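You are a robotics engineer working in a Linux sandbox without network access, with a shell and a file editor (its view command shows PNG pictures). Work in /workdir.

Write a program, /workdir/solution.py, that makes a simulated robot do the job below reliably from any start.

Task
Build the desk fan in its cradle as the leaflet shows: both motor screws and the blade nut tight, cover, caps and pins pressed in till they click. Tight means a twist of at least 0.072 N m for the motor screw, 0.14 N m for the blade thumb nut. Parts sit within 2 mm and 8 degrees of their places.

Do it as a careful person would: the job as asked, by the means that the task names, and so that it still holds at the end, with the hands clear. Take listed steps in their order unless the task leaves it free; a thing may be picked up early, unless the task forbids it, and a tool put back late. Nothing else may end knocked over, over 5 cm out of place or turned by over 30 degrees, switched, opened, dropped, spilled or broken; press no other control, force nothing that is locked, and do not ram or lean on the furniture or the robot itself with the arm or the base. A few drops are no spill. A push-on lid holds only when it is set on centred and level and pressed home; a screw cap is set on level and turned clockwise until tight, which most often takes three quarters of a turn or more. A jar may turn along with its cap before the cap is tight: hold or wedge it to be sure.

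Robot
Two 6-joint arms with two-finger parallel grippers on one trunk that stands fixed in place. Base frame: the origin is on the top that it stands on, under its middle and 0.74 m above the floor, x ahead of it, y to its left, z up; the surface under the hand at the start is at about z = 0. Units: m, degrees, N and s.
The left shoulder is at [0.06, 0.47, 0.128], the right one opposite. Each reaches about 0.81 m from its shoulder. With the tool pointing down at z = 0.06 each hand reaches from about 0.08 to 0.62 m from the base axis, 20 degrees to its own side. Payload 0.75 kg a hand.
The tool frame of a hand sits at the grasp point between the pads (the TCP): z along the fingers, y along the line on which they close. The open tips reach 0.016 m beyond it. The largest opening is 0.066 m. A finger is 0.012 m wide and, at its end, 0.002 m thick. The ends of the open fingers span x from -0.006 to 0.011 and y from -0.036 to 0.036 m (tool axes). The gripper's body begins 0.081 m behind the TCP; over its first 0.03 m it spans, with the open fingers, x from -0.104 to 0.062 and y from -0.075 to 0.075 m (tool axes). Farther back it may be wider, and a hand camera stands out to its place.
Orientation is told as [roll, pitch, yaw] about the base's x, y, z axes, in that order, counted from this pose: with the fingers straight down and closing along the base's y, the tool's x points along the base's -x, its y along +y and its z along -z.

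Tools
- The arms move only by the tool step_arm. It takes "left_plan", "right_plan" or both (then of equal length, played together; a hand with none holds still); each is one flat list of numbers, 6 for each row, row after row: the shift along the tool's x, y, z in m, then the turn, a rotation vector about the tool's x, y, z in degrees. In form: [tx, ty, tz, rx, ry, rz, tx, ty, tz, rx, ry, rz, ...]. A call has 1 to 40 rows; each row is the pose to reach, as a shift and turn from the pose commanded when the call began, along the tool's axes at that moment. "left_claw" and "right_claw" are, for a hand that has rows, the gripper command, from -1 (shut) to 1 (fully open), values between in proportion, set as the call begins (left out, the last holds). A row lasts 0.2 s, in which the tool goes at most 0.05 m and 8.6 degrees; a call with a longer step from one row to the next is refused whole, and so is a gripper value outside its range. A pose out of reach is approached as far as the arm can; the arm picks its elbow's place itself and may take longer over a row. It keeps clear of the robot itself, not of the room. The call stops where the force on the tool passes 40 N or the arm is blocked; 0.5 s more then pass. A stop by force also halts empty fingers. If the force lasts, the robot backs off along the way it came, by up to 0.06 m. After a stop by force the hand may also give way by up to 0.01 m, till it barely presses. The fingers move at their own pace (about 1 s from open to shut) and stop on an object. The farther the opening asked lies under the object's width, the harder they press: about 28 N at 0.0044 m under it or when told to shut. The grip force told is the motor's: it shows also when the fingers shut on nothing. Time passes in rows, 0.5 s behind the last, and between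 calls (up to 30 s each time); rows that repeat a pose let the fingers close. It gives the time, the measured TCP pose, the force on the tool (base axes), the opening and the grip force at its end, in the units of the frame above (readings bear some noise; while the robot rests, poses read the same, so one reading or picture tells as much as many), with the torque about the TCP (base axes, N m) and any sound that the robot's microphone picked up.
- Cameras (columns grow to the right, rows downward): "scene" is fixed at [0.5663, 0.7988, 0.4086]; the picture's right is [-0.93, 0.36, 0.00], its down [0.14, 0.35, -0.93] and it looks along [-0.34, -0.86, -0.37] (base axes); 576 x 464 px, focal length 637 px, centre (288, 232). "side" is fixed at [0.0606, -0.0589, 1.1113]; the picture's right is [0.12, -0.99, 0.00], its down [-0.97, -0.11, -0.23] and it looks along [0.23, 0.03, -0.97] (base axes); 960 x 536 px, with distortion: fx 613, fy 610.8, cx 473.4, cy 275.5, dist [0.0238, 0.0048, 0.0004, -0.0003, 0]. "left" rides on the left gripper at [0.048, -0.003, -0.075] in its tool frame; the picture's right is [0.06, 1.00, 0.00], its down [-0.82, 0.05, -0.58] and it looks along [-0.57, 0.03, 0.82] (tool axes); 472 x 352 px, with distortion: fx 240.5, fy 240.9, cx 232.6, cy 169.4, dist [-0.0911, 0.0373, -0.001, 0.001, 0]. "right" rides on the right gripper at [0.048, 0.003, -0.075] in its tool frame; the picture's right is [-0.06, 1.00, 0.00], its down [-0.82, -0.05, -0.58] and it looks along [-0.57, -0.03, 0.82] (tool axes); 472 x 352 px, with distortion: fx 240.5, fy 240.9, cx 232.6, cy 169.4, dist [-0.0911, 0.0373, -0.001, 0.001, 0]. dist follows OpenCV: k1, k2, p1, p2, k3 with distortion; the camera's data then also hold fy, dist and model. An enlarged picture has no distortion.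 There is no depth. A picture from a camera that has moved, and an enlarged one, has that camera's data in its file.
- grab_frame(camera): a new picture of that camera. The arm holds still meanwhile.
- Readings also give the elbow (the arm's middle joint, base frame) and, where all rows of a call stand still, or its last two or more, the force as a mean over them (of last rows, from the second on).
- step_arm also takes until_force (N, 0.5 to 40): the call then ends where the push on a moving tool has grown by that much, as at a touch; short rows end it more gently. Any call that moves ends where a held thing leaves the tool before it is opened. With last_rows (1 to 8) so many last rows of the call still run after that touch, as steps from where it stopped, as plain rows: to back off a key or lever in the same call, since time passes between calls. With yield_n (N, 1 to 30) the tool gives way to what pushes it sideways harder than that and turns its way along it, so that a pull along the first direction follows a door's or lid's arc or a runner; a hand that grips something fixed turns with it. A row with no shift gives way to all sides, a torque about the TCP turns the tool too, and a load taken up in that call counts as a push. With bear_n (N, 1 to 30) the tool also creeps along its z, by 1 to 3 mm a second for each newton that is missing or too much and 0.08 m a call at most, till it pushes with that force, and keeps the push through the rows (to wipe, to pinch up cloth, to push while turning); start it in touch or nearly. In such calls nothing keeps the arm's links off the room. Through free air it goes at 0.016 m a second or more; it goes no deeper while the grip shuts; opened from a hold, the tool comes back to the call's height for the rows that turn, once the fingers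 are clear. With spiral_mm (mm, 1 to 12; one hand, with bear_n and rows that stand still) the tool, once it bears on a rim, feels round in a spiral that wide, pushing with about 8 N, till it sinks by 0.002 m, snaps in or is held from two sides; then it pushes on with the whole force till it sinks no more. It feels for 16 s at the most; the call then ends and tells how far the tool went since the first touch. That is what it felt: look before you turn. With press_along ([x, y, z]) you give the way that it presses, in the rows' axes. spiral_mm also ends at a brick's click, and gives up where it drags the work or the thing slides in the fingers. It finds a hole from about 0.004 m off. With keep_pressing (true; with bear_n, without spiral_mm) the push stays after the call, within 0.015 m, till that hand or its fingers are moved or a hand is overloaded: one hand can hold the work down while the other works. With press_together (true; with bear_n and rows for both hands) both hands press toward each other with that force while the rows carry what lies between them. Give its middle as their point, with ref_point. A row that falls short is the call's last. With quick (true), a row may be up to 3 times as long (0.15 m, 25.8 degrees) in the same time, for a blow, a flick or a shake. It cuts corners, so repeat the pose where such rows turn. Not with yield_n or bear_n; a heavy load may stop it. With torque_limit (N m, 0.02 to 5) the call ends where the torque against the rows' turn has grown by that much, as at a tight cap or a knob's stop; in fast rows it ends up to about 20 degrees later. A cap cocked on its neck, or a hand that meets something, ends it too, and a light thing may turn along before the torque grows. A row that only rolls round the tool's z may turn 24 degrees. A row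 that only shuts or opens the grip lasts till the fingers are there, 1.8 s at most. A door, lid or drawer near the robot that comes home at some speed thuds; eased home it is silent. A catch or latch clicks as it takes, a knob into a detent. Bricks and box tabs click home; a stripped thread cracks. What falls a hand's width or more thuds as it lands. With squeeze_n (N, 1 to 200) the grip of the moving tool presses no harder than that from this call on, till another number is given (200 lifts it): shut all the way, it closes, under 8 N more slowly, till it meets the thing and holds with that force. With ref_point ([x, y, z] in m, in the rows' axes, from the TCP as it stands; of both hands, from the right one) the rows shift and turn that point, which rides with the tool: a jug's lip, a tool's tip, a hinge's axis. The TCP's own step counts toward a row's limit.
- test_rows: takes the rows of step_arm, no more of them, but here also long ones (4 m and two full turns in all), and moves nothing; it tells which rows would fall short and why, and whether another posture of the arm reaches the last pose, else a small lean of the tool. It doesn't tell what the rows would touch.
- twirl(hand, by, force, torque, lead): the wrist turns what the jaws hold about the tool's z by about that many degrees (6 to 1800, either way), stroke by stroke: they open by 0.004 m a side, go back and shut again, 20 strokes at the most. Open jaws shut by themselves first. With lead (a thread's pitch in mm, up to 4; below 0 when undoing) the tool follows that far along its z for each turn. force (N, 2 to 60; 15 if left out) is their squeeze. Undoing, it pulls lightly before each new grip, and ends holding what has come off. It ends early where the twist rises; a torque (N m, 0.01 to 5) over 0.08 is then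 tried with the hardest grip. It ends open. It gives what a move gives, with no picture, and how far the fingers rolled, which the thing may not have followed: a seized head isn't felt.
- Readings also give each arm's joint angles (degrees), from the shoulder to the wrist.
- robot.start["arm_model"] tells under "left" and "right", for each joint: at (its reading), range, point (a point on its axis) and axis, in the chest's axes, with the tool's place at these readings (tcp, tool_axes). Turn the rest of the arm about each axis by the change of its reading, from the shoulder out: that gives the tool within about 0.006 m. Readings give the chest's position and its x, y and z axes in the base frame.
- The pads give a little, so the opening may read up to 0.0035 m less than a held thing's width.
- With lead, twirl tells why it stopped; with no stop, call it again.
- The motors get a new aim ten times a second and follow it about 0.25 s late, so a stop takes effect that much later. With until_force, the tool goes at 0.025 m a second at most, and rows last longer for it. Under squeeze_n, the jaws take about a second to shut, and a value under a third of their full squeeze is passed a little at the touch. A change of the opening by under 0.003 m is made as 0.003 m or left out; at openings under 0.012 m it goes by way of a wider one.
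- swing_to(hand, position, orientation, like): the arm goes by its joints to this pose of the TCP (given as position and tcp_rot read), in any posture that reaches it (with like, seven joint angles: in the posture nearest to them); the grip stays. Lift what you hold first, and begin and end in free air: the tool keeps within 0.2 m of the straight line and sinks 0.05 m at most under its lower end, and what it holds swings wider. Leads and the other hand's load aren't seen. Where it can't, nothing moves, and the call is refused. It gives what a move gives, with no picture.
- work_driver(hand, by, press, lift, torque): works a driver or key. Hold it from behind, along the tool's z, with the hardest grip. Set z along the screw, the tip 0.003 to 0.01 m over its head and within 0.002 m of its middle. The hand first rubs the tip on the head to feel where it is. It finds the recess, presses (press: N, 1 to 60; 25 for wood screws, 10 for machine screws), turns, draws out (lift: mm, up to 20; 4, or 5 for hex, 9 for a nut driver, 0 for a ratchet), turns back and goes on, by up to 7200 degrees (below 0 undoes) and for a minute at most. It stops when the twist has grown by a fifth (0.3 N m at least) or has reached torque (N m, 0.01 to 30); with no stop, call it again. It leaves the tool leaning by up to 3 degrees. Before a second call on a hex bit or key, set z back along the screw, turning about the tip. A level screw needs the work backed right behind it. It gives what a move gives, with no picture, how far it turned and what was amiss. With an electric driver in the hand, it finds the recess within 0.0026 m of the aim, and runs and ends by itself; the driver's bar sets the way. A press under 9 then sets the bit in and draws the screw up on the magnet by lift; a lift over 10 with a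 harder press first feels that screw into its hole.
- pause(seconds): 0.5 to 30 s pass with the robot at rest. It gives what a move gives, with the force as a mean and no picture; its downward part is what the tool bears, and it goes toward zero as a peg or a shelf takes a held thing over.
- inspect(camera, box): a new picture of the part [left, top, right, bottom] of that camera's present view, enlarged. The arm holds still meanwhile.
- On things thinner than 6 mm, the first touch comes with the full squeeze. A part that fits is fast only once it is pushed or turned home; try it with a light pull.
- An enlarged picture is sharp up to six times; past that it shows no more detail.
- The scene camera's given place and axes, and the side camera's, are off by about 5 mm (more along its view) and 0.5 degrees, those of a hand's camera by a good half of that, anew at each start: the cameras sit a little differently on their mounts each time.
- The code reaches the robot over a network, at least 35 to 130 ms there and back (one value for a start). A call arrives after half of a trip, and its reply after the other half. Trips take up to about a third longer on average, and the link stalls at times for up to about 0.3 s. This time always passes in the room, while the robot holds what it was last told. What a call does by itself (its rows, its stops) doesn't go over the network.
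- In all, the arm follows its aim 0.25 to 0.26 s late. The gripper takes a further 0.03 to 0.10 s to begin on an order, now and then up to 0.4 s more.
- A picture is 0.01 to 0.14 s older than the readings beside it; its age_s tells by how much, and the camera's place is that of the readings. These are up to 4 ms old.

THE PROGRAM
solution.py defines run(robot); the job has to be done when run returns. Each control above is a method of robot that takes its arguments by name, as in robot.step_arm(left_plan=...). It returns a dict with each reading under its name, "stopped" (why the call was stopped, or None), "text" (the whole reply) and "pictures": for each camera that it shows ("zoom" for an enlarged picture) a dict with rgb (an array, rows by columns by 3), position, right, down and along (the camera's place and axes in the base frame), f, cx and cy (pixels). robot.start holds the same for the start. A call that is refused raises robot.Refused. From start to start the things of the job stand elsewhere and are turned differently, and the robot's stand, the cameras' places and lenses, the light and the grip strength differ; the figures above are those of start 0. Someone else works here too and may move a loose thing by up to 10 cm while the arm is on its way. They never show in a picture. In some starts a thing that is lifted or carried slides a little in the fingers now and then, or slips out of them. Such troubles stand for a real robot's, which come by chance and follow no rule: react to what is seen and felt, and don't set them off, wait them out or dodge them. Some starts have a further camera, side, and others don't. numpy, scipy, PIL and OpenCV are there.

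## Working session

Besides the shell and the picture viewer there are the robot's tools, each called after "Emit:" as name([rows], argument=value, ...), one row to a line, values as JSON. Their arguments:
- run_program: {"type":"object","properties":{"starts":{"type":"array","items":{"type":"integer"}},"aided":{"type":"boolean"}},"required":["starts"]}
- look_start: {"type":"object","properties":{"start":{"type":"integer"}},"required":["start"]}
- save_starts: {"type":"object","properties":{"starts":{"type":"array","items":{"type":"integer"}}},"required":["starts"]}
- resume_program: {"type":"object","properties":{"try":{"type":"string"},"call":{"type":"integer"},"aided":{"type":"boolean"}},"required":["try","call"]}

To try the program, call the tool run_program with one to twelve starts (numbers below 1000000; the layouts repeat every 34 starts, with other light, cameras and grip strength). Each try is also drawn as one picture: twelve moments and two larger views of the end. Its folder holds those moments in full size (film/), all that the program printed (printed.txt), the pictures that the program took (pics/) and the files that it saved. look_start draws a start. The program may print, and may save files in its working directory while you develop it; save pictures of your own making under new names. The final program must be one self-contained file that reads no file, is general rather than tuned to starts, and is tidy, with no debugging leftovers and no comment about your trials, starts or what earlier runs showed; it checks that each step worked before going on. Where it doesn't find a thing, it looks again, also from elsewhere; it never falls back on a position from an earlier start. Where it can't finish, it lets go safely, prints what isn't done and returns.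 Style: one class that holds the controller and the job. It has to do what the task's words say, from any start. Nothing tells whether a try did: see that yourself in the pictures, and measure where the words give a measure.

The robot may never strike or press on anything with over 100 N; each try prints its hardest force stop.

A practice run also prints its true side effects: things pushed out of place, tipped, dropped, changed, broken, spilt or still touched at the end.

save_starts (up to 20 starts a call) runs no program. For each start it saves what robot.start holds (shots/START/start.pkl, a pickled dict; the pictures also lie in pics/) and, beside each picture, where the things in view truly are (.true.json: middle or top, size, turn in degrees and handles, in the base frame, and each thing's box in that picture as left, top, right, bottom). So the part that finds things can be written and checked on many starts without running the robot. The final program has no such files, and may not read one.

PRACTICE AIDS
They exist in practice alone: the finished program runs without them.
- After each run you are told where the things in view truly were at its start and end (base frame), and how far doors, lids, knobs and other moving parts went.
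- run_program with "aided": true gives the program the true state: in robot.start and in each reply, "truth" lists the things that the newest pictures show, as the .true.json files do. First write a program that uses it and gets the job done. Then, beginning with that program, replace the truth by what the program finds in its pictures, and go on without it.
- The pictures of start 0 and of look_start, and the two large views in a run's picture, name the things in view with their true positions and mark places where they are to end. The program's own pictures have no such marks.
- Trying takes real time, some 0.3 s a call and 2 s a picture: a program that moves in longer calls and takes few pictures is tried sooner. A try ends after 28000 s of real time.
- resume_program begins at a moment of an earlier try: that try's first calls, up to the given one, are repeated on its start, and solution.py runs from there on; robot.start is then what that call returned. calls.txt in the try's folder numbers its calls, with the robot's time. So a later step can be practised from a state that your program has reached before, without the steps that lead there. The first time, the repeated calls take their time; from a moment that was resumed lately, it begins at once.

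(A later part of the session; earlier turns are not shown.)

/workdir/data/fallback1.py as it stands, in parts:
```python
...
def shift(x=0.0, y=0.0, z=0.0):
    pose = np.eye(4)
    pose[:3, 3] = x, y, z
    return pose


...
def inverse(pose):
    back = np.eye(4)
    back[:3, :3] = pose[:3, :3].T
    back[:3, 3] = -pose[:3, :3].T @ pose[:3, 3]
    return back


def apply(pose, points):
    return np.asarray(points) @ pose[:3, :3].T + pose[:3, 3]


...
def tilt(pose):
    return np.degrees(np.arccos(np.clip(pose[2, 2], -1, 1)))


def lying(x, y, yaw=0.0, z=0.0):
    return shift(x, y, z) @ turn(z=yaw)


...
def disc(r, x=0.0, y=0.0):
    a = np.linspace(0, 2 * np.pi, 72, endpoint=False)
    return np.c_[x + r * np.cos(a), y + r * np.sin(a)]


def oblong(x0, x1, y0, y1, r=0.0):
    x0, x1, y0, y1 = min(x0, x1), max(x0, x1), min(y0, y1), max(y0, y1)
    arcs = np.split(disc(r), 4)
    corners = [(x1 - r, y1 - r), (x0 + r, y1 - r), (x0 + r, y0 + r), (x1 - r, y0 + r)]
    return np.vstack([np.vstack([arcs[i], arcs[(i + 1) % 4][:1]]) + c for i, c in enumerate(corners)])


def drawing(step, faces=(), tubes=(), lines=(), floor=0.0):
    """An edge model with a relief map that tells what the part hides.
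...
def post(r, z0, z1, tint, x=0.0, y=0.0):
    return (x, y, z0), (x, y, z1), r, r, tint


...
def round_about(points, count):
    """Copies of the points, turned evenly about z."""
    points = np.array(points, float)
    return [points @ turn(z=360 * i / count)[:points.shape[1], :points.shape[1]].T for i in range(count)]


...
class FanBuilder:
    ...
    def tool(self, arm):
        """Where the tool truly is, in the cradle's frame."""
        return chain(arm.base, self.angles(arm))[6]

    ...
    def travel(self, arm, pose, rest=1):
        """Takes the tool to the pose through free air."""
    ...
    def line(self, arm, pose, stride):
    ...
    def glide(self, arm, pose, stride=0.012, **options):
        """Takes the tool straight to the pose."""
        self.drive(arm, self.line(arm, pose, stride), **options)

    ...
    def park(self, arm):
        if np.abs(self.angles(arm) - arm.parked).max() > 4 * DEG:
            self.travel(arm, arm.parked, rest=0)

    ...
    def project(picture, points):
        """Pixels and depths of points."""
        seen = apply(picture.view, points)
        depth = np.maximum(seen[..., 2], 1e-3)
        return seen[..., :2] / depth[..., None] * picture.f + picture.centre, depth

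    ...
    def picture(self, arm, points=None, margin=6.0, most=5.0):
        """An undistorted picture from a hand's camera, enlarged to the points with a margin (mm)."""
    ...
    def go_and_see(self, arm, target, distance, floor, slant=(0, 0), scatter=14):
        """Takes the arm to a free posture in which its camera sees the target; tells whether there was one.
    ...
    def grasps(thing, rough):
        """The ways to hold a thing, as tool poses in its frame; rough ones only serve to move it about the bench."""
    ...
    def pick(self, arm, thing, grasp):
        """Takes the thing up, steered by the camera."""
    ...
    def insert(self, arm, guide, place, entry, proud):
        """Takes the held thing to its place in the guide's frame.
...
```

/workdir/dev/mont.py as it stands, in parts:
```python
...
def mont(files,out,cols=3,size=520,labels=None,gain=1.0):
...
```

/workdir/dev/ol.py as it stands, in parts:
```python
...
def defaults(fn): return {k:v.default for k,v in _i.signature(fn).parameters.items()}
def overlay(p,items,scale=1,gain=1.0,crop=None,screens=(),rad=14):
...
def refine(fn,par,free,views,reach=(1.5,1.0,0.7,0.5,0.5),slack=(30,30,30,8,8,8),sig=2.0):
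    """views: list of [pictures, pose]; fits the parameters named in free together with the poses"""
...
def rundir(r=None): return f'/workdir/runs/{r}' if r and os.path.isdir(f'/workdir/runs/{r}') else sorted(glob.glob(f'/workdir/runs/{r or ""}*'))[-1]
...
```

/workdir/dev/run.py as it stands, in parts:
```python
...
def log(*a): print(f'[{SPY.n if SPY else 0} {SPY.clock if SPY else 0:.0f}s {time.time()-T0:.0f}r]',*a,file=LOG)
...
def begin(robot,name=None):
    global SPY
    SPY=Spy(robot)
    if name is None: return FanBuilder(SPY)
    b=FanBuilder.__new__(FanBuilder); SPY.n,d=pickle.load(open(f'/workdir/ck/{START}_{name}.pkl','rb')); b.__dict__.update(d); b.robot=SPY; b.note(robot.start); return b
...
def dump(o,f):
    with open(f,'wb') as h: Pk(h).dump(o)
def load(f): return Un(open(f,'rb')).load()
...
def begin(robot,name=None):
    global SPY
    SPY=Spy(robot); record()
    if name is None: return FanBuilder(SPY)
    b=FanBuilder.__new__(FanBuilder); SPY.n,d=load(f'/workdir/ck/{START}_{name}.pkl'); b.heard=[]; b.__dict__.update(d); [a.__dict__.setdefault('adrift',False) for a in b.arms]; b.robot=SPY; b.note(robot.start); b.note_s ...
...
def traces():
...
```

View /workdir/v/a.png

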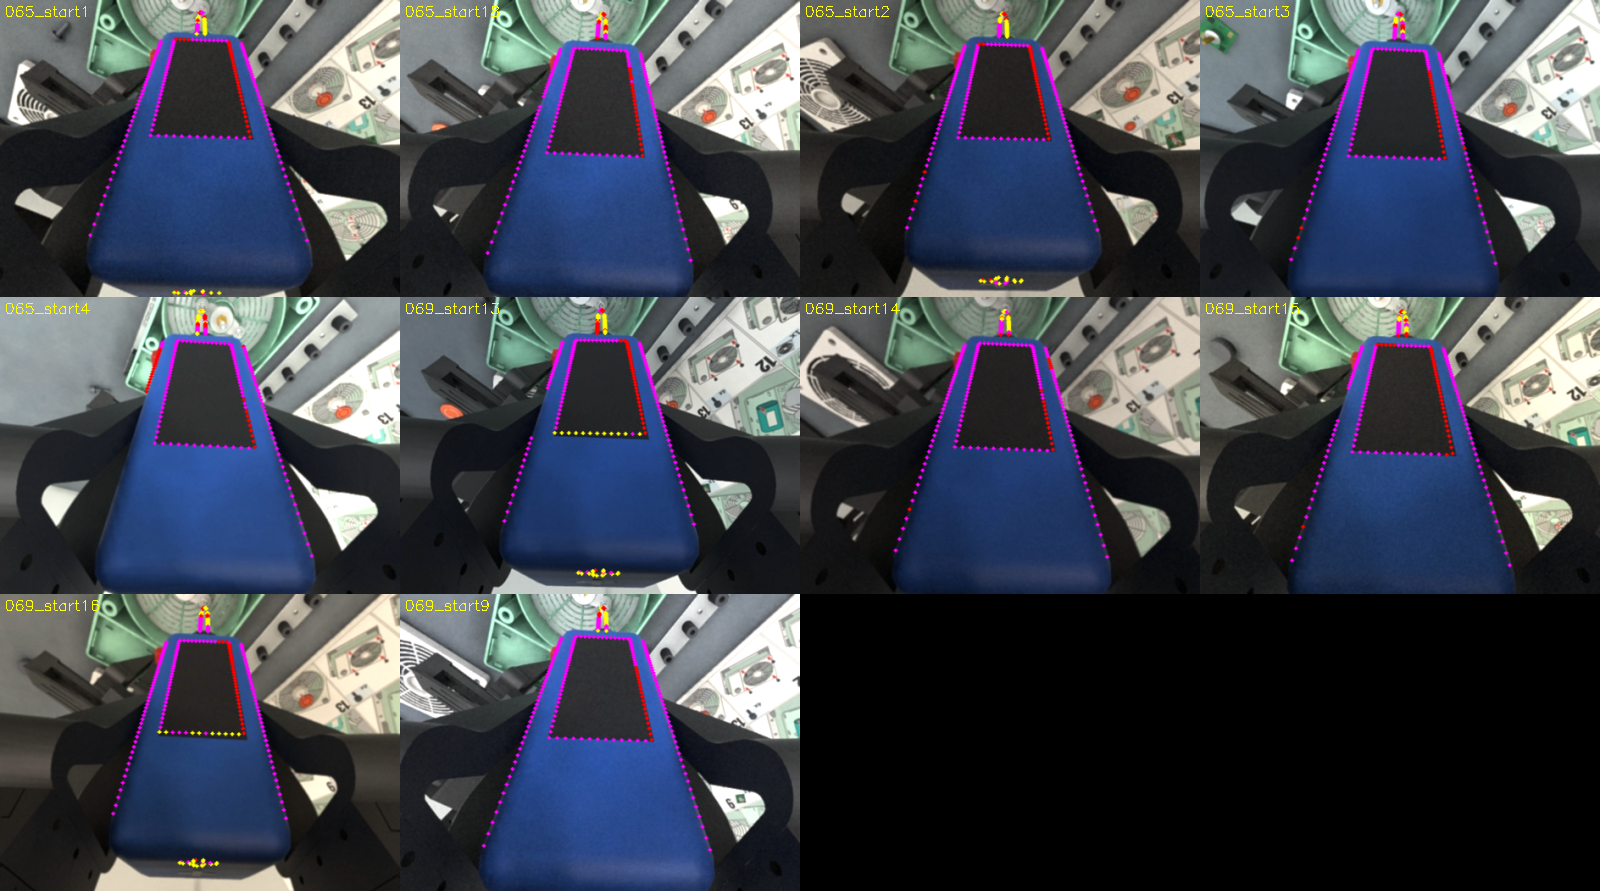

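```bash
cd /workdir/dev; ./py <<'E'
import re
def fn(wx=21.,wy=21.,rc=5.5,px=21.2,py=12.8,z0=126.3,z1=189.8):
    pad = [(-px, y, z) for y, z in ((py, z0), (py, z1), (-py, z1), (-py, z0), (py, z0))]
    tubes = [post(rc, 120, 214, BLUE, (wx-rc) * a, (wy-rc) * b) for a, b in CORNERS]
    tubes += [post(3.3, 26, 60, DARK), post(3, 13, 24, DARK), ((0, 0, 0), (0, 0, 8), 0.8, 2.4, DARK)]
    m=drawing(2, [(219, None, oblong(-20.5, 20.5, -20.5, 20.5, 5.5))], tubes, [(BLUE, *pad)], 116); m.doubt=1e-6; return m
V=[];R=[]
for r in sorted(os.listdir('/workdir/runs')):
    if r[:3] not in ('065','069'): continue
    T=open(rundir(r)+'/log.txt').read()
    M=re.findall(r'\[(\d+) .*check_load electric driver w',T)
    for n in M[:2]:
        p=pic(n,r); V.append([[p],p.fits['electric driver'][0].pose]); R.append(r)
par=defaults(fn)
for _ in range(3): par=refine(fn,par,['px','py','z1','rc'],V,reach=(2.5,1.5,1,.7,.5),slack=(4,4,4,4,4,4))
for v,r in zip(V[::2],R[::2]): print(r,P6(inverse(v[0][0].tool)@v[1]@shift(z=.157)@DOWN), round(v[2].exact,2))
m=fn(**par)
mont([overlay(v[0][0],[(m,v[1])],gain=1.3,rad=18) for v in (V[10],V[16],V[0])],'/workdir/v/a.png',3,520)
E
ls /workdir/runs/028*/pics /workdir/runs/029*/pics /workdir/runs/030*/pics /workdir/runs/031*/pics | grep -v json | tr '\n' ' '
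```

```text
px=22.61(0.30), py=13.08(0.08), z1=190.79(0.40), rc=4.10(0.42) | share [0.93, 0.84, 0.95, 0.88, 0.91, 0.85, 0.95, 0.87, 0.93, 0.82, 0.94, 0.78, 0.92, 0.86, 0.93, 0.85, 0.88, 0.83, 0.95, 0.87]
px=23.27(0.21), py=13.11(0.08), z1=190.96(0.41), rc=3.12(0.34) | share [0.95, 0.84, 0.96, 0.88, 0.92, 0.84, 0.94, 0.89, 0.93, 0.83, 0.94, 0.78, 0.94, 0.85, 0.91, 0.84, 0.92, 0.84, 0.93, 0.86]
px=23.65(0.23), py=13.12(0.08), z1=190.97(0.41), rc=2.61(0.35) | share [0.94, 0.84, 0.95, 0.88, 0.93, 0.85, 0.94, 0.88, 0.91, 0.82, 0.93, 0.78, 0.91, 0.85, 0.91, 0.83, 0.94, 0.84, 0.92, 0.86]
065_start1 [ 0.79  0.26  6.36 -0.45 12.84 -0.92] 0.78
065_start18 [ 0.27 -0.38  2.3  -0.5  13.24 -0.44] 0.81
065_start2 [ 0.7   0.38  6.5   0.35 11.83 -0.52] 0.75
065_start3 [ 0.81  0.09  3.    0.01 13.57 -0.43] 0.84
065_start4 [ 1.18 -0.66  2.87 -0.7  13.24 -1.26] 0.74
069_start13 [ 1.25 -0.31  3.39 -0.4  13.47 -1.45] 0.83
069_start14 [ 1.06 -0.24  3.95 -0.32 12.57 -0.57] 0.75
069_start15 [-0.46 -0.36  0.7  -0.27 12.99 -0.32] 0.76
069_start16 [ 0.44  0.16  2.61 -0.36 13.61 -0.4 ] 0.71
069_start9 [ 0.97  0.2   1.8   0.09 11.51 -0.66] 0.8ls: cannot access '/workdir/runs/028*/pics': No such file or directory
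ls: cannot access '/workdir/runs/029*/pics': No such file or directory
ls: cannot access '/workdir/runs/030*/pics': No such file or directory
ls: cannot access '/workdir/runs/031*/pics': No such file or directory
```

View /workdir/v/a.png

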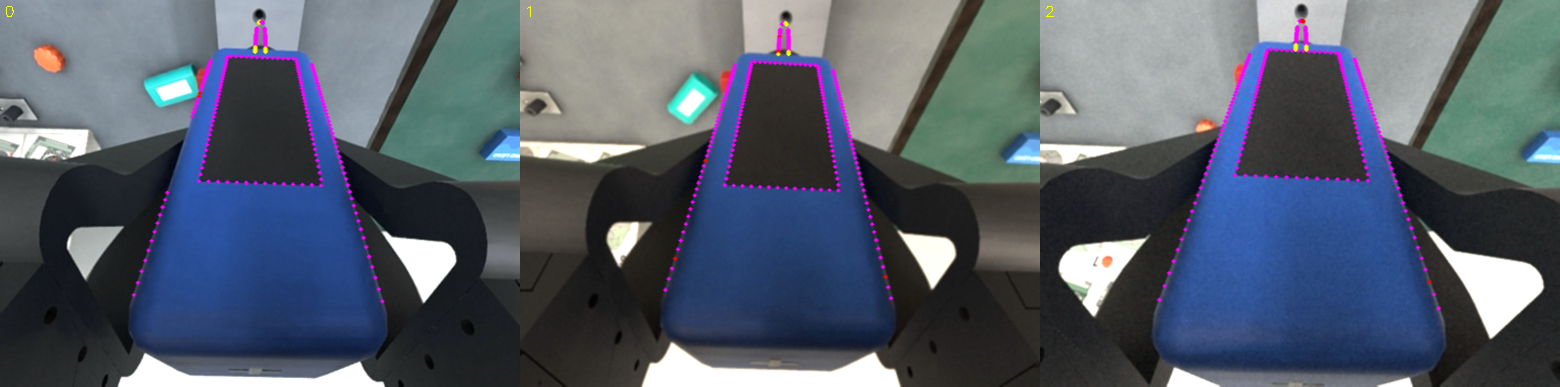

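```bash
cd /workdir; grep "^16 " ck/index.txt | head -8; cat > solution.py <<'E'
import sys; sys.path.insert(0,'/workdir/dev')
from run import *
import run as R
@guarded
def run(robot):
    b=begin(robot,'screws'); traces()
    d=b.the(DRIVER); arm,helper=b.arms
    b.pick(arm,d,b.grasps(d,False)[0]); load=arm.load
    def own(tag):
        X=b.tool(arm)@load.pose
        p=b.picture(arm); q=b.picture(arm,apply(X,[(0,0,0),(0,0,.06)]),10,6); log('OWN',tag,p.n,q.n)
        return [p,q]
    out=[]
    out.append((b.tool(arm)@load.pose,own('stand')))
    b.glide(arm, shift(-0.02) @ b.tool(arm), 0.005, rest=1)
    motor=b.the(MOTOR); hole=apply(motor.pose,(.026,0,.0305)); yaw=np.degrees(np.arctan2(*(hole - arm.base[:3, 3])[1::-1]))
    b.travel(arm,lying(*hole[:2],yaw,hole[2]+.025)@inverse(load.pose),rest=3)
    out.append((b.tool(arm)@load.pose,own('screw')))
    for turn_ in (0,-90):
        b.travel(arm,lying(-.09,.1,yaw+turn_,.07)@inverse(load.pose),rest=3); X=b.tool(arm)@load.pose; P=own('free')
        b.park=lambda a:None
        for z,dist,sl in ((.1,.26,(65,0)),(.04,.17,(65,-25)),(.12,.26,(60,35))):
            t=apply(X,(0,0,z))
            if b.go_and_see(helper,t,dist,.08,sl,8):
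                P.append(b.picture(helper,apply(X,[(0,0,0),(0,0,.22 if z>.05 else .09)]),28)); log('SIDE',P[-1].n)
        del b.park; b.park(helper)
        out.append((X,P))
    dump(out,'/workdir/data/driver16.pkl')
E
```

```text
16 cal 069_start16 80
16 survey 069_start16 217
16 clear 069_start16 241
16 housing 069_start16 266
16 motor 069_start16 296
16 screws 069_start16 353
16 tight 069_start16 921
16 rotor 069_start16 958
```

Emit:
resume_program(try="069_start16", call=353)

```text
start 16: the program ran to its end; ended at 638 s after 39 calls; force stops 0; side effects: df tools power is still touched; picture: runs/070_start16/film.png
truly, at the start (base frame, m): desk fan housing middle [0.249, 0.259, 0.024], turned 58.0 degrees; eared motor middle [0.435, 0.217, 0.023], turned -147.0 degrees; fan rotor middle [0.454, -0.389, 0.005], turned -134.0 degrees; battery pack middle [0.429, 0.315, 0.009], turned -43.0 degrees; speed board middle [0.625, -0.28, 0.014], turned 35.0 degrees; front guard middle [0.325, -0.208, 0.014], turned 1.0 degrees; motor screw middle [0.45, 0.105, 0.03], turned 0.0 degrees; motor screw middle [0.45, 0.065, 0.03], turned 0.0 degrees; push pin middle [0.456, -0.309, 0.005], turned 157.0 degrees; push pin middle [0.179, 0.027, 0.005], turned 23.0 degrees; push pin middle [0.277, 0.007, 0.013], turned -142.0 degrees; push pin middle [0.266, 0.13, 0.005], turned 66.0 degrees; blade thumb nut middle [0.545, 0.316, 0.007], turned 74.0 degrees; battery cover middle [0.238, -0.493, 0.01], turned -40.0 degrees; speed wheel cap middle [0.164, -0.203, 0.007], turned 10.0 degrees; hub cap middle [0.426, -0.516, 0.005], turned -51.0 degrees
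truly, at the end (base frame, m): desk fan housing middle [0.317, 0.006, 0.032], turned 0.0 degrees; eared motor middle [0.316, 0.035, 0.034], turned 180.0 degrees; fan rotor middle [0.454, -0.389, 0.005], turned -134.0 degrees; battery pack middle [0.429, 0.315, 0.009], turned -43.0 degrees; speed board middle [0.625, -0.28, 0.014], turned 35.0 degrees; front guard middle [0.325, -0.208, 0.014], turned 1.0 degrees; motor screw middle [0.343, 0.035, 0.032], turned 0.0 degrees; motor screw middle [0.291, 0.035, 0.032], turned 159.0 degrees; push pin middle [0.456, -0.309, 0.005], turned 157.0 degrees; push pin middle [0.179, 0.027, 0.005], turned 23.0 degrees; push pin middle [0.179, -0.054, 0.005], turned -92.0 degrees; push pin middle [0.266, 0.13, 0.005], turned 66.0 degrees; blade thumb nut middle [0.545, 0.316, 0.007], turned 74.0 degrees; battery cover middle [0.238, -0.493, 0.01], turned -40.0 degrees; speed wheel cap middle [0.164, -0.203, 0.007], turned 10.0 degrees; hub cap middle [0.426, -0.516, 0.005], turned -51.0 degrees
```

```bash
cd /workdir/dev; grep "OWN\|SIDE" ../runs/070*/log.txt | cut -c1-60 | tr '\n' ';'; ./py <<'E'
D=load('/workdir/data/driver16.pkl')
ims=[];L=[]
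for X,P in D:
    for p in P[1:]: ims.append(overlay(p,[(DRIVER.model,X)],gain=1.3,rad=14)); L.append(str(p.n))
mont(ims,'/workdir/v/a.png',4,400,L)
E
```

```text
[368 583s 138r] OWN stand 367 368;[372 592s 142r] OWN screw 371 372;[375 596s 144r] OWN free 374 375;[377 601s 148r] SIDE 377;[379 604s 150r] SIDE 379;[381 610s 153r] SIDE 381;[385 620s 157r] OWN free 384 385;[387 625s 160r] SIDE 387;[389 630s 162r] SIDE 389;[391 635s 165r] SIDE 391;
```

View /workdir/v/a.png

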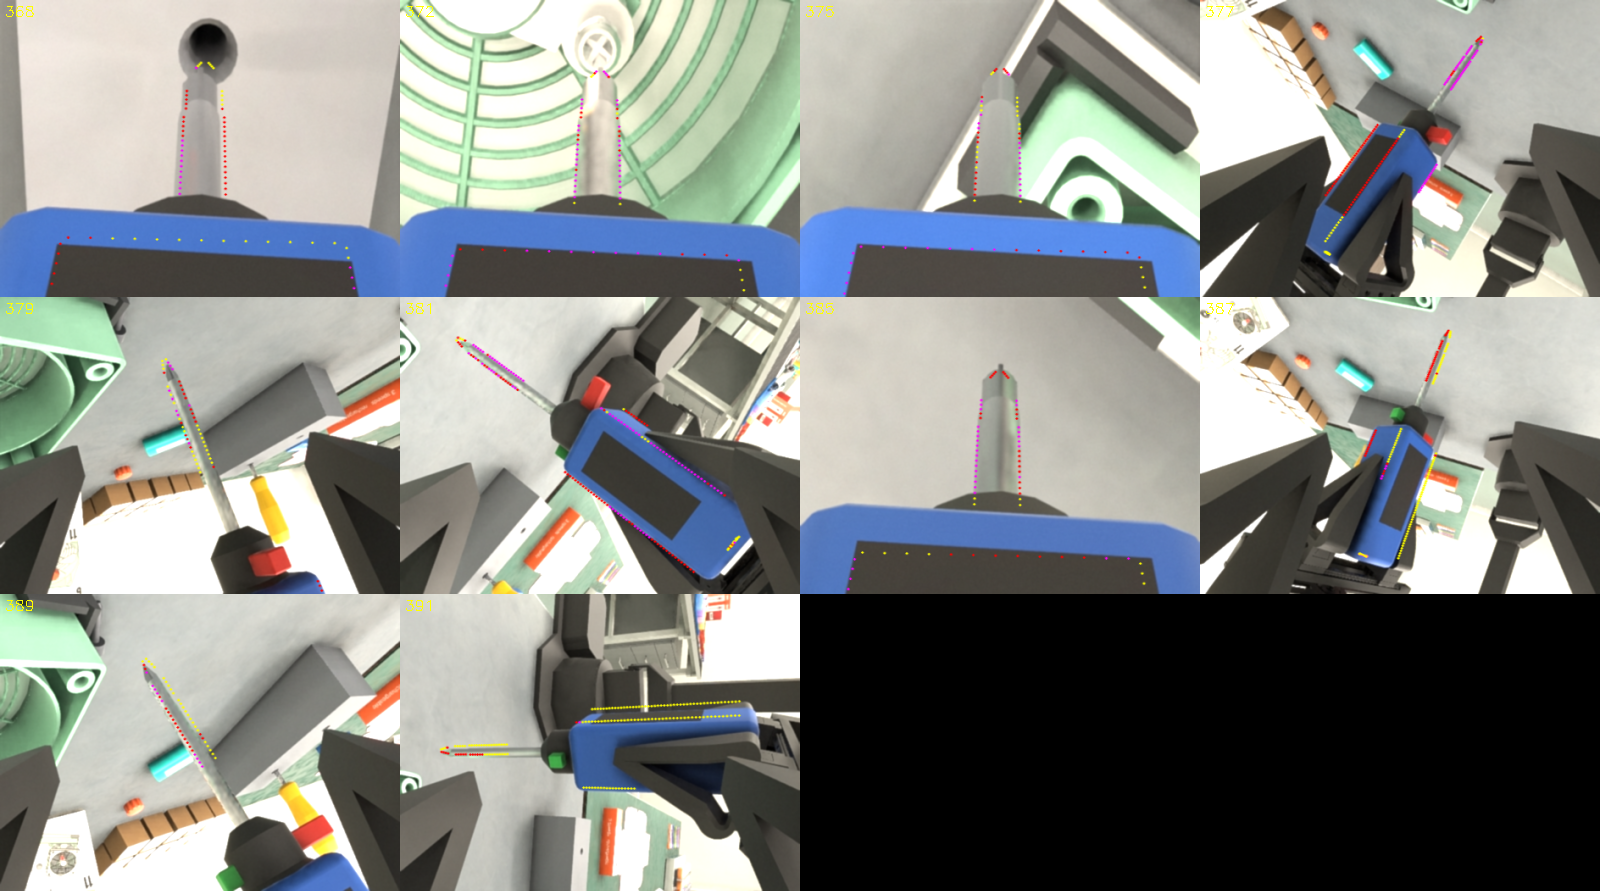

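```bash
cd /workdir/dev; ./py <<'E'
import re
def fn(wx=23.,wy=21.1,rc=4.,px=23.3,py=13.1,z0=126.3,z1=190.9,rs=3.1,zc=7.,rt=1.):
    pad = [(-px, y, z) for y, z in ((py, z0), (py, z1), (-py, z1), (-py, z0), (py, z0))]
    tubes = [post(rc, 123, 212, BLUE, (wx-rc) * a, (wy-rc) * b) for a, b in CORNERS]
    tubes += [post(rs, 9, 85, ANY), ((0, 0, 0), (0, 0, zc), rt, rs, ANY)]
    m=drawing(2, [(219, None, oblong(-22, 22, -20.5, 20.5, 4.5))], tubes, [(BLUE, *p) for p in round_about(pad,2)], 116); m.doubt=1e-6; return m
D=load('/workdir/data/driver16.pkl'); par=defaults(fn); m=fn(**par)
V=[]
for X,P in D:
    V.append([P[:2],B.fit(m,P[:2],X,(4,4,4,3,3,3),2.5).pose])
    for p in P[2:]: V.append([[p],B.fit(m,[p],V[-1][1] if len(V[-1][0])==2 else X,(4,4,4,2,2,2),4).pose])
for r in sorted(os.listdir('/workdir/runs')):
    if r[:3] not in ('065','069'): continue
    T=open(rundir(r)+'/log.txt').read()
    for n in re.findall(r'\[(\d+) .*check_load electric driver w',T)[:1]:
        p=pic(n,r); V.append([[p],p.fits['electric driver'][0].pose])
for _ in range(4): par=refine(fn,par,['wx','px','py','z0','z1','rc','rs'],V,reach=(2.5,1.5,1,.7,.5),slack=(4,4,4,4,4,4))
for v in V[:10]: print(len(v[0]),P6(v[1]),round(v[2].exact,2))
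m=fn(**par); dump((par,V[:10]),'/workdir/data/driverfit.pkl')
mont([overlay(v[0][-1],[(m,v[1])],gain=1.0,rad=14,scale=1.5) for v in V[2:10]],'/workdir/v/a.png',3,560)
E
```

```text
wx=23.66(0.37), px=24.36(0.35), py=13.30(0.03), z0=127.25(0.73), z1=192.90(0.74), rc=4.71(0.11), rs=3.38(0.02) | share [0.92, 0.88, 0.89, 0.43, 0.82, 0.9, 0.81, 0.25, 0.66, 0.62, 0.96, 0.96, 0.93, 0.97, 0.9, 0.95, 0.92, 0.95, 0.87, 0.97]
wx=24.71(0.34), px=24.99(0.35), py=13.36(0.03), z0=128.15(0.73), z1=194.14(0.74), rc=4.99(0.07), rs=3.44(0.02) | share [0.93, 0.87, 0.89, 0.46, 0.81, 0.74, 0.83, 0.4, 0.63, 0.7, 0.95, 0.97, 0.94, 0.97, 0.89, 0.95, 0.93, 0.93, 0.86, 0.97]
wx=24.21(0.34), px=24.46(0.36), py=13.46(0.03), z0=129.01(0.73), z1=195.41(0.74), rc=4.65(0.06), rs=3.44(0.02) | share [0.93, 0.88, 0.92, 0.46, 0.83, 0.8, 0.85, 0.41, 0.63, 0.66, 0.94, 0.97, 0.94, 0.98, 0.9, 0.96, 0.93, 0.94, 0.89, 0.99]
wx=24.43(0.34), px=24.73(0.36), py=13.46(0.03), z0=129.87(0.72), z1=196.33(0.73), rc=4.57(0.05), rs=3.46(0.02) | share [0.93, 0.88, 0.92, 0.46, 0.83, 0.83, 0.84, 0.45, 0.58, 0.68, 0.95, 0.97, 0.94, 0.97, 0.89, 0.96, 0.94, 0.94, 0.88, 0.98]
2 [  0.92 423.29  76.72   0.09  -0.9    0.17] 0.79
2 [ 27.35  27.46  57.71   0.8    0.32 -59.37] 0.67
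2 [-86.76  97.59  61.53   1.05   0.13 -59.77] 0.7
1 [-89.46 107.26  66.65  -0.02   1.51 -68.42] 0.26
1 [-85.83 108.43  69.36   0.67   0.75 -54.32] 0.52
1 [-92.11 115.3   63.99   1.54   0.15 -60.23] 0.54
2 [ -92.54   98.46   64.36    0.5    -0.23 -149.87] 0.65
1 [ -88.25  102.12   69.83    3.6     3.16 -139.99] 0.28
1 [ -69.7   122.33   54.75   -1.97   -2.4  -139.66] 0.34
1 [ -85.03   93.22   82.1     1.54  -10.57 -160.69] 0.45
```

View /workdir/v/a.png

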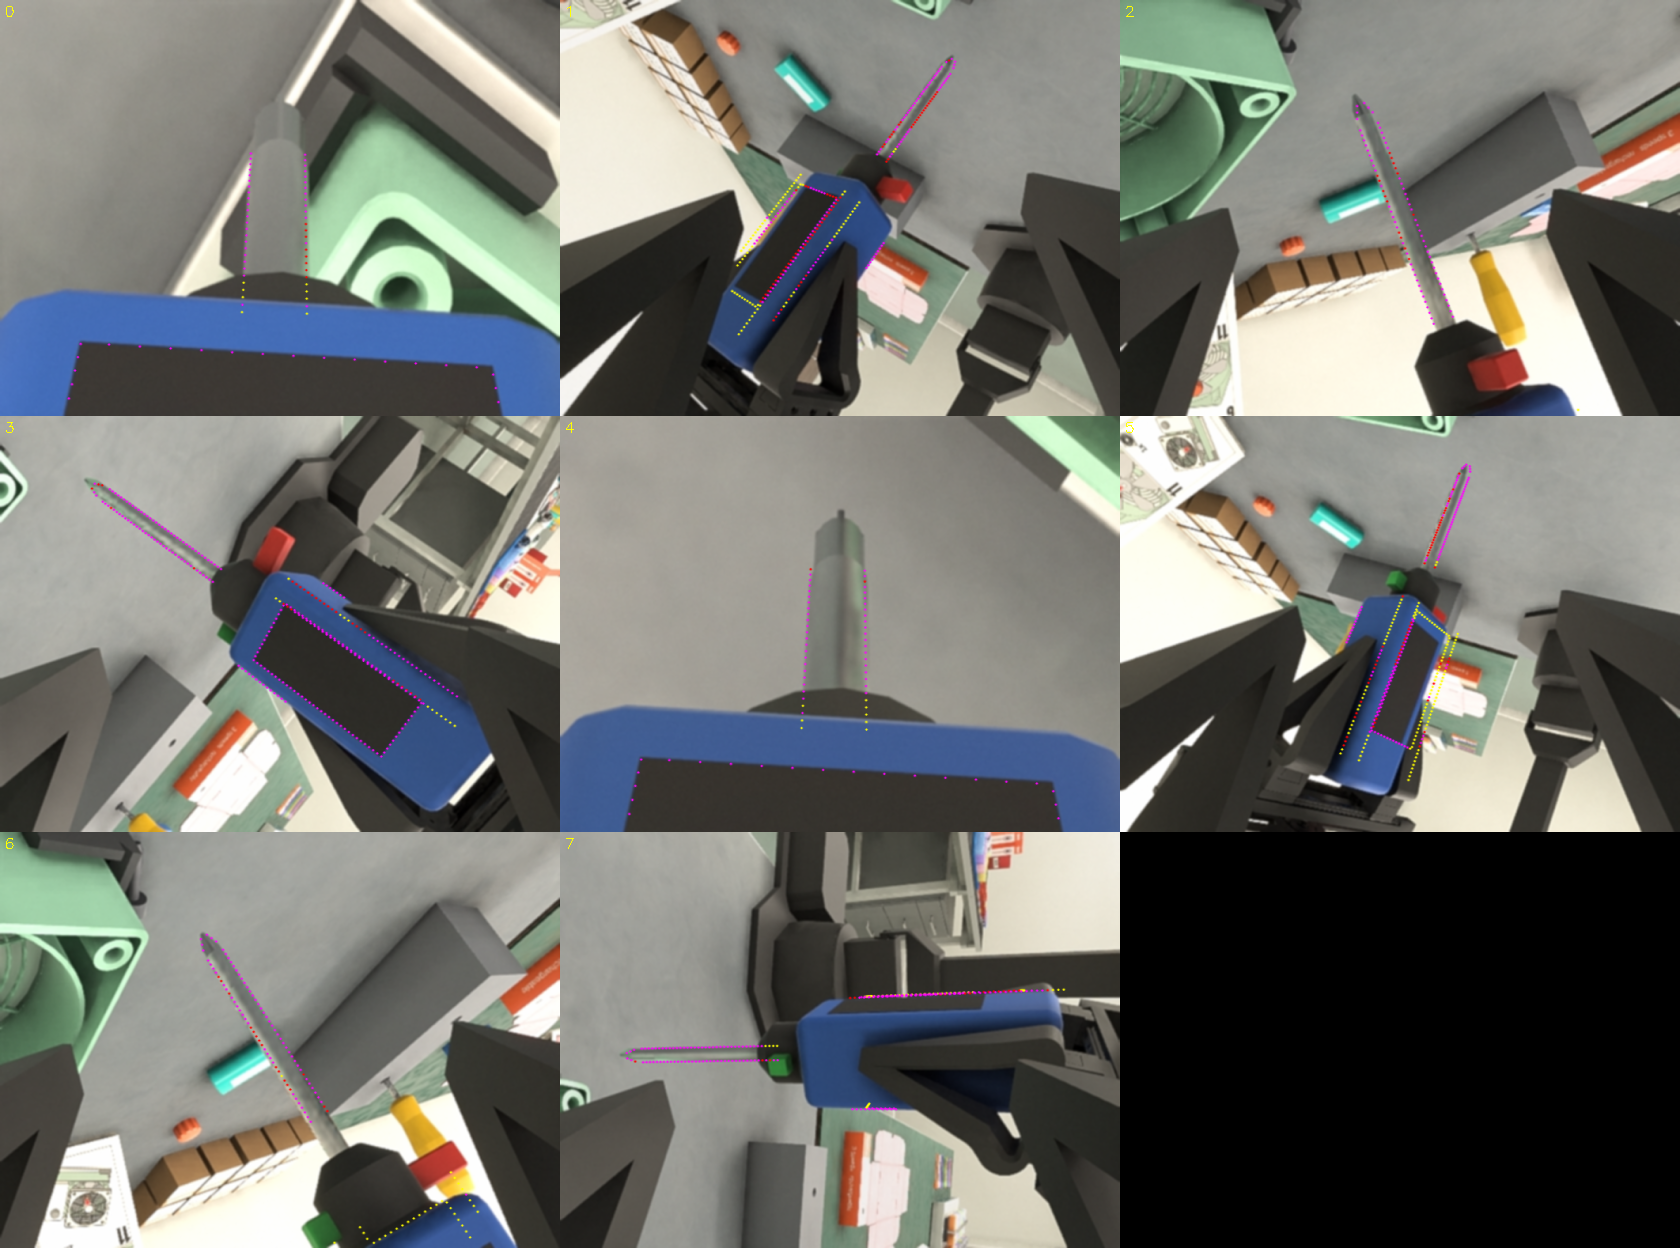

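```bash
cd /workdir/dev; ./py <<'E'
D=load('/workdir/data/driver16.pkl'); par,V=load('/workdir/data/driverfit.pkl')
ims=[];L=[]
for X,P in D[2:]:
    for p in P[1:]:
        u=B.project(p,apply(X,(0,0,0)))[0]; o=np.round(u).astype(int)-20; k=9
        im=cv2.resize(rgb(p,1.0)[o[1]:o[1]+40,o[0]:o[0]+40],None,fx=k,fy=k,interpolation=cv2.INTER_CUBIC)
        im=cv2.normalize(im,None,0,255,cv2.NORM_MINMAX)
        for i in range(0,40,5):
            cv2.line(im,(i*k+4,0),(i*k+4,6),(0,0,255)); cv2.line(im,(0,i*k+4),(6,i*k+4),(0,0,255))
            cv2.putText(im,str(o[0]+i),(i*k,352),0,.35,(0,0,255)); cv2.putText(im,str(o[1]+i),(8,i*k+8),0,.35,(0,0,255))
        ims.append(im); L.append(f'          {p.n} {o}')
mont(ims,'/workdir/v/a.png',4,360,L)
E
```

```text
(no output)
```

View /workdir/v/a.png

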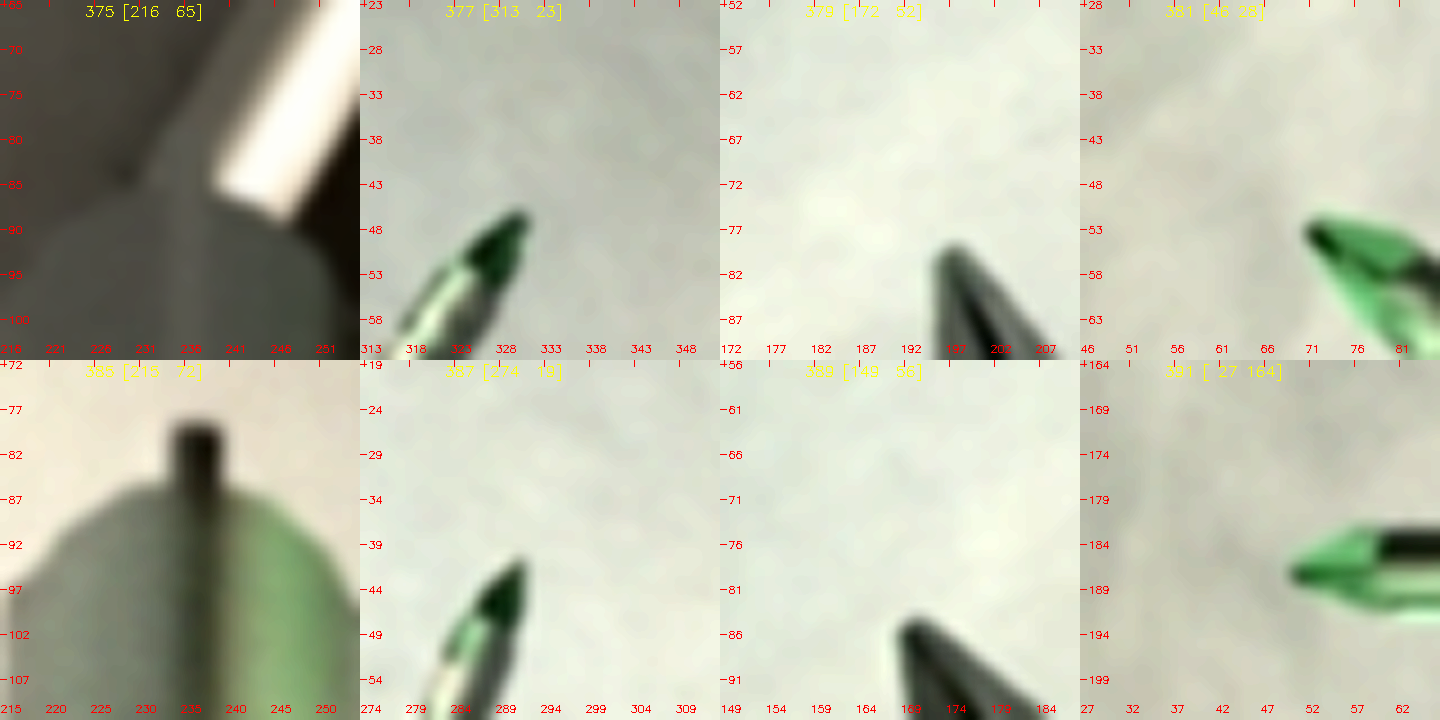

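```bash
cd /workdir/dev; ./py <<'E'
import re
D=load('/workdir/data/driver16.pkl'); par,V=load('/workdir/data/driverfit.pkl')
U=[[(236.5,83),(329.8,46.3),(197,79),(71,53)],[(236.6,82.5),(290.8,41),(169.3,85),(50,187.2)]]
def fn(wx=23.6,wy=21.1,rc=4.6,px=23.9,py=13.4,z0=126.3,z1=192.5,rs=3.45,rb=3.2,zb=22.,zc=8.):
    pad = [(-px, y, z) for y, z in ((py, z0), (py, z1), (-py, z1), (-py, z0), (py, z0))]
    tubes = [post(rc, 123, 212, BLUE, (wx-rc) * a, (wy-rc) * b) for a, b in CORNERS]
    tubes += [post(rs, 26, 60, ANY), post(rb,10,20,ANY)]
    m=drawing(2, [(219, None, oblong(-22, 22, -20.5, 20.5, 4.5))], tubes, [(BLUE, *pad)], 116); m.doubt=1e-6; return m
par=defaults(fn); W=[[P[:2],X] for X,P in D]
for r in sorted(os.listdir('/workdir/runs')):
    if r[:3] not in ('065','069'): continue
    for n in re.findall(r'\[(\d+) .*check_load electric driver w',open(rundir(r)+'/log.txt').read())[:1]:
        p=pic(n,r); W.append([[p],p.fits['electric driver'][0].pose])
for _ in range(4): par=refine(fn,par,['wx','py','z1','rc','rs','rb'],W,reach=(3,1.5,1,.7,.5),slack=(4,4,4,4,4,4))
for (X,P),u,w in zip(D[2:],U,W[2:]):
    for obs in (list(zip(P[1:],u)),list(zip(P[2:],u[1:]))):
        t=tri(*obs); print(t/MM,[np.round(B.project(p,t)[0]-x,1).tolist() for p,x in obs],'in model',apply(inverse(w[1]),t)/MM,'old',apply(inverse(X),t)/MM)
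    o,d=ray(P[1],u[0]); o=apply(inverse(w[1]),o); d=w[1][:3,:3].T@d; print('own ray at z=0',(o-d*o[2]/d[2])/MM,'slope',d[0]/d[2], 'tilt',tilt(w[1]))
E
```

```text
wx=22.51(0.98), py=13.12(0.10), z1=191.07(0.50), rc=4.51(1.42), rs=3.38(0.03), rb=3.30(0.04) | share [0.93, 0.9, 0.93, 0.85, 0.95, 0.97, 0.95, 0.98, 0.92, 0.96, 0.92, 0.94, 0.9, 0.98]
wx=22.36(0.99), py=13.08(0.10), z1=190.88(0.50), rc=4.47(1.42), rs=3.39(0.03), rb=3.30(0.04) | share [0.89, 0.89, 0.93, 0.85, 0.94, 0.96, 0.95, 0.98, 0.92, 0.96, 0.93, 0.94, 0.91, 0.98]
wx=22.35(0.99), py=13.07(0.10), z1=190.85(0.50), rc=4.48(1.42), rs=3.39(0.03), rb=3.30(0.04) | share [0.89, 0.89, 0.93, 0.85, 0.94, 0.97, 0.95, 0.97, 0.91, 0.96, 0.93, 0.94, 0.91, 0.98]
wx=22.36(0.99), py=13.07(0.10), z1=190.84(0.50), rc=4.50(1.42), rs=3.39(0.03), rb=3.30(0.04) | share [0.89, 0.89, 0.93, 0.85, 0.94, 0.97, 0.95, 0.97, 0.92, 0.96, 0.93, 0.94, 0.9, 0.98]
[-89.14 102.45  69.54] [[3.0, 2.4], [0.5, 0.9], [-0.5, 0.1], [-0.4, -0.7]] in model [-3.16  0.56  1.25] old [-0.76  0.59  3.09]
[-88.9  102.61  69.43] [[0.2, 0.9], [-0.7, 0.3], [-0.7, -0.2]] in model [-3.18  0.86  1.14] old [-0.77  0.88  2.98]
own ray at z=0 [-3.1  0.1  0. ] slope -0.27667897622660476 tilt 1.0263434049851672
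[-87.22 100.89  71.98] [[3.7, -0.8], [0.2, 0.2], [0.5, -1.0], [0.3, 0.3]] in model [-3.57  0.7   0.87] old [-1.93  0.78  2.18]
[-87.22 100.23  72.43] [[0.0, -0.0], [-0.2, -0.1], [0.2, 0.0]] in model [-3.24  1.26  1.32] old [-1.58  1.33  2.64]
own ray at z=0 [-3.19  0.17  0.  ] slope -0.2762213584044395 tilt 0.42224951701440444
```

```bash
cd /workdir/dev; ./py <<'E'
import re
D=load('/workdir/data/driver16.pkl')
def fn(cx=15.,cy=15.1,rc=6.,px=20.6,py=13.07,z0=126.3,z1=190.85,rs=3.39,rb=3.3,zc=8.,zt=220.,ca=5.2,cb=1.3):
    cross = np.vstack(round_about([(ca, -cb), (ca, cb), (cb, cb)], 4))
    pad = [(-px, y, z) for y, z in ((py, z0), (py, z1), (-py, z1), (-py, z0), (py, z0))]
    tubes = [post(rc, 123, 212, BLUE, cx * a, cy * b) for a, b in CORNERS]
    tubes += [post(rs, 26, 60, ANY), post(rb,10,20,ANY)]
    arc=[(ANY,(*a,zc),(*c,zc)) for a,c in zip(disc(3.3)[24:48:6],disc(3.3)[30:54:6])]
    m=drawing(2, [(218, None, oblong(-20, 20, -20.5, 20.5, 5.5))], tubes, [(BLUE, *pad),rim(LIGHT,zt,cross)]+arc, 116); m.doubt=1e-6; return m
par=defaults(fn); W=[[P[:2],X] for X,P in D]
m=fn(**par)
for w in W: w[1]=B.fit(m,w[0][:1],w[1],(4,4,4,4,4,4),3).pose
R=[]
for r in sorted(os.listdir('/workdir/runs')):
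    if r[:3] not in ('065','069'): continue
    T=open(rundir(r)+'/log.txt').read()
    for n in re.findall(r'\[(\d+) .*locate electric driver',T)[:2]+re.findall(r'\[(\d+) .*check_load electric driver w',T)[:1]:
        p=pic(n,r); W.append([[p],p.fits['electric driver'][0].pose]); R.append(r)
for _ in range(3): par=refine(fn,par,['cx','py','z1','zc','zt','ca','cb'],W,reach=(3,1.5,1,.7,.5),slack=(4,4,4,4,4,4))
for w in W[:4]: print(P6(inverse(w[0][0].tool)@w[1]),round(w[2].exact,2))
for r,w,w2 in zip(R[::3],W[4::3],W[5::3]): print(r,P6(w[1]),P6(w2[1]))
m=fn(**par)
mont([overlay(v[0][-1],[(m,v[1])],gain=1.1,rad=20) for v in W[:6]],'/workdir/v/a.png',3,472)
E
```

```text
cx=14.79(0.10), py=13.25(0.03), z1=191.82(0.16), zc=10.16(0.36), zt=222.90(0.22), ca=5.15(0.05), cb=1.20(0.02) | share [0.92, 0.89, 0.92, 0.88, 0.86, 0.86, 0.93, 0.84, 0.86, 0.92, 0.84, 0.86, 0.91, 0.85, 0.84, 0.93, 0.83, 0.85, 0.9, 0.86, 0.87, 0.96, 0.81, 0.86, 0.92, 0.86, 0.9, 0.95, 0.8, 0.85, 0.89, 0.87, 0.84, 0.89]
cx=14.83(0.10), py=13.26(0.03), z1=191.81(0.15), zc=11.42(0.35), zt=223.01(0.22), ca=5.13(0.05), cb=1.20(0.02) | share [0.93, 0.88, 0.94, 0.91, 0.86, 0.87, 0.93, 0.88, 0.86, 0.92, 0.87, 0.86, 0.93, 0.88, 0.84, 0.92, 0.85, 0.85, 0.9, 0.89, 0.87, 0.96, 0.81, 0.86, 0.93, 0.86, 0.9, 0.96, 0.8, 0.85, 0.89, 0.9, 0.85, 0.89]
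cx=14.82(0.10), py=13.26(0.03), z1=191.78(0.15), zc=11.56(0.34), zt=223.00(0.22), ca=5.13(0.04), cb=1.20(0.02) | share [0.93, 0.88, 0.94, 0.91, 0.87, 0.87, 0.93, 0.88, 0.86, 0.92, 0.87, 0.85, 0.93, 0.88, 0.84, 0.93, 0.85, 0.85, 0.9, 0.9, 0.87, 0.96, 0.81, 0.86, 0.93, 0.9, 0.91, 0.96, 0.8, 0.85, 0.89, 0.89, 0.84, 0.88]
[  37.76    0.03  156.69   -0.19 -167.4     0.03] 0.75
[  38.14    0.04  156.66   -0.24 -167.27    0.04] 0.69
[  37.78    0.01  156.68   -0.19 -167.41    0.02] 0.76
[  37.77    0.07  156.68   -0.16 -167.41    0.05] 0.69
065_start1 [ -3.93 424.86   1.64   0.47   0.04  -0.21] [ -3.9  425.09   3.64   0.51  -0.04  -0.18]
065_start18 [ -2.97 425.3    3.     0.58   0.07   0.26] [ -3.52 425.26   4.37   0.59   0.04   0.1 ]
065_start2 [ -4.13 424.21   1.61   0.29   0.15  -0.27] [ -4.   424.8    3.34   0.42   0.06  -0.04]
065_start3 [ -3.91 425.59   2.54   0.6    0.06   0.5 ] [ -4.46 425.51   3.98   0.55   0.07   0.05]
065_start4 [ -3.91 425.03   2.34   0.61   0.03   0.01] [ -4.14 425.41   3.99   0.62   0.    -0.04]
069_start13 [ -5.35 425.23   2.09   0.59   0.29   0.18] [ -4.78 425.25   3.78   0.54   0.19  -0.04]
069_start14 [ -2.4  424.85   1.65   0.49  -0.09   0.16] [ -3.06 424.76   3.86   0.4   -0.14  -0.36]
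069_start15 [ -3.7  424.74   2.51   0.49   0.11   0.28] [ -3.69 424.73   4.11   0.46   0.05  -0.04]
069_start16 [ -2.52 424.47   1.5    0.42  -0.1   -0.14] [ -3.39 424.74   3.89   0.5   -0.04   0.  ]
069_start9 [ -5.5  425.32   2.28   0.49   0.34   0.16] [ -4.93 425.44   3.69   0.52   0.24   0.05]
```

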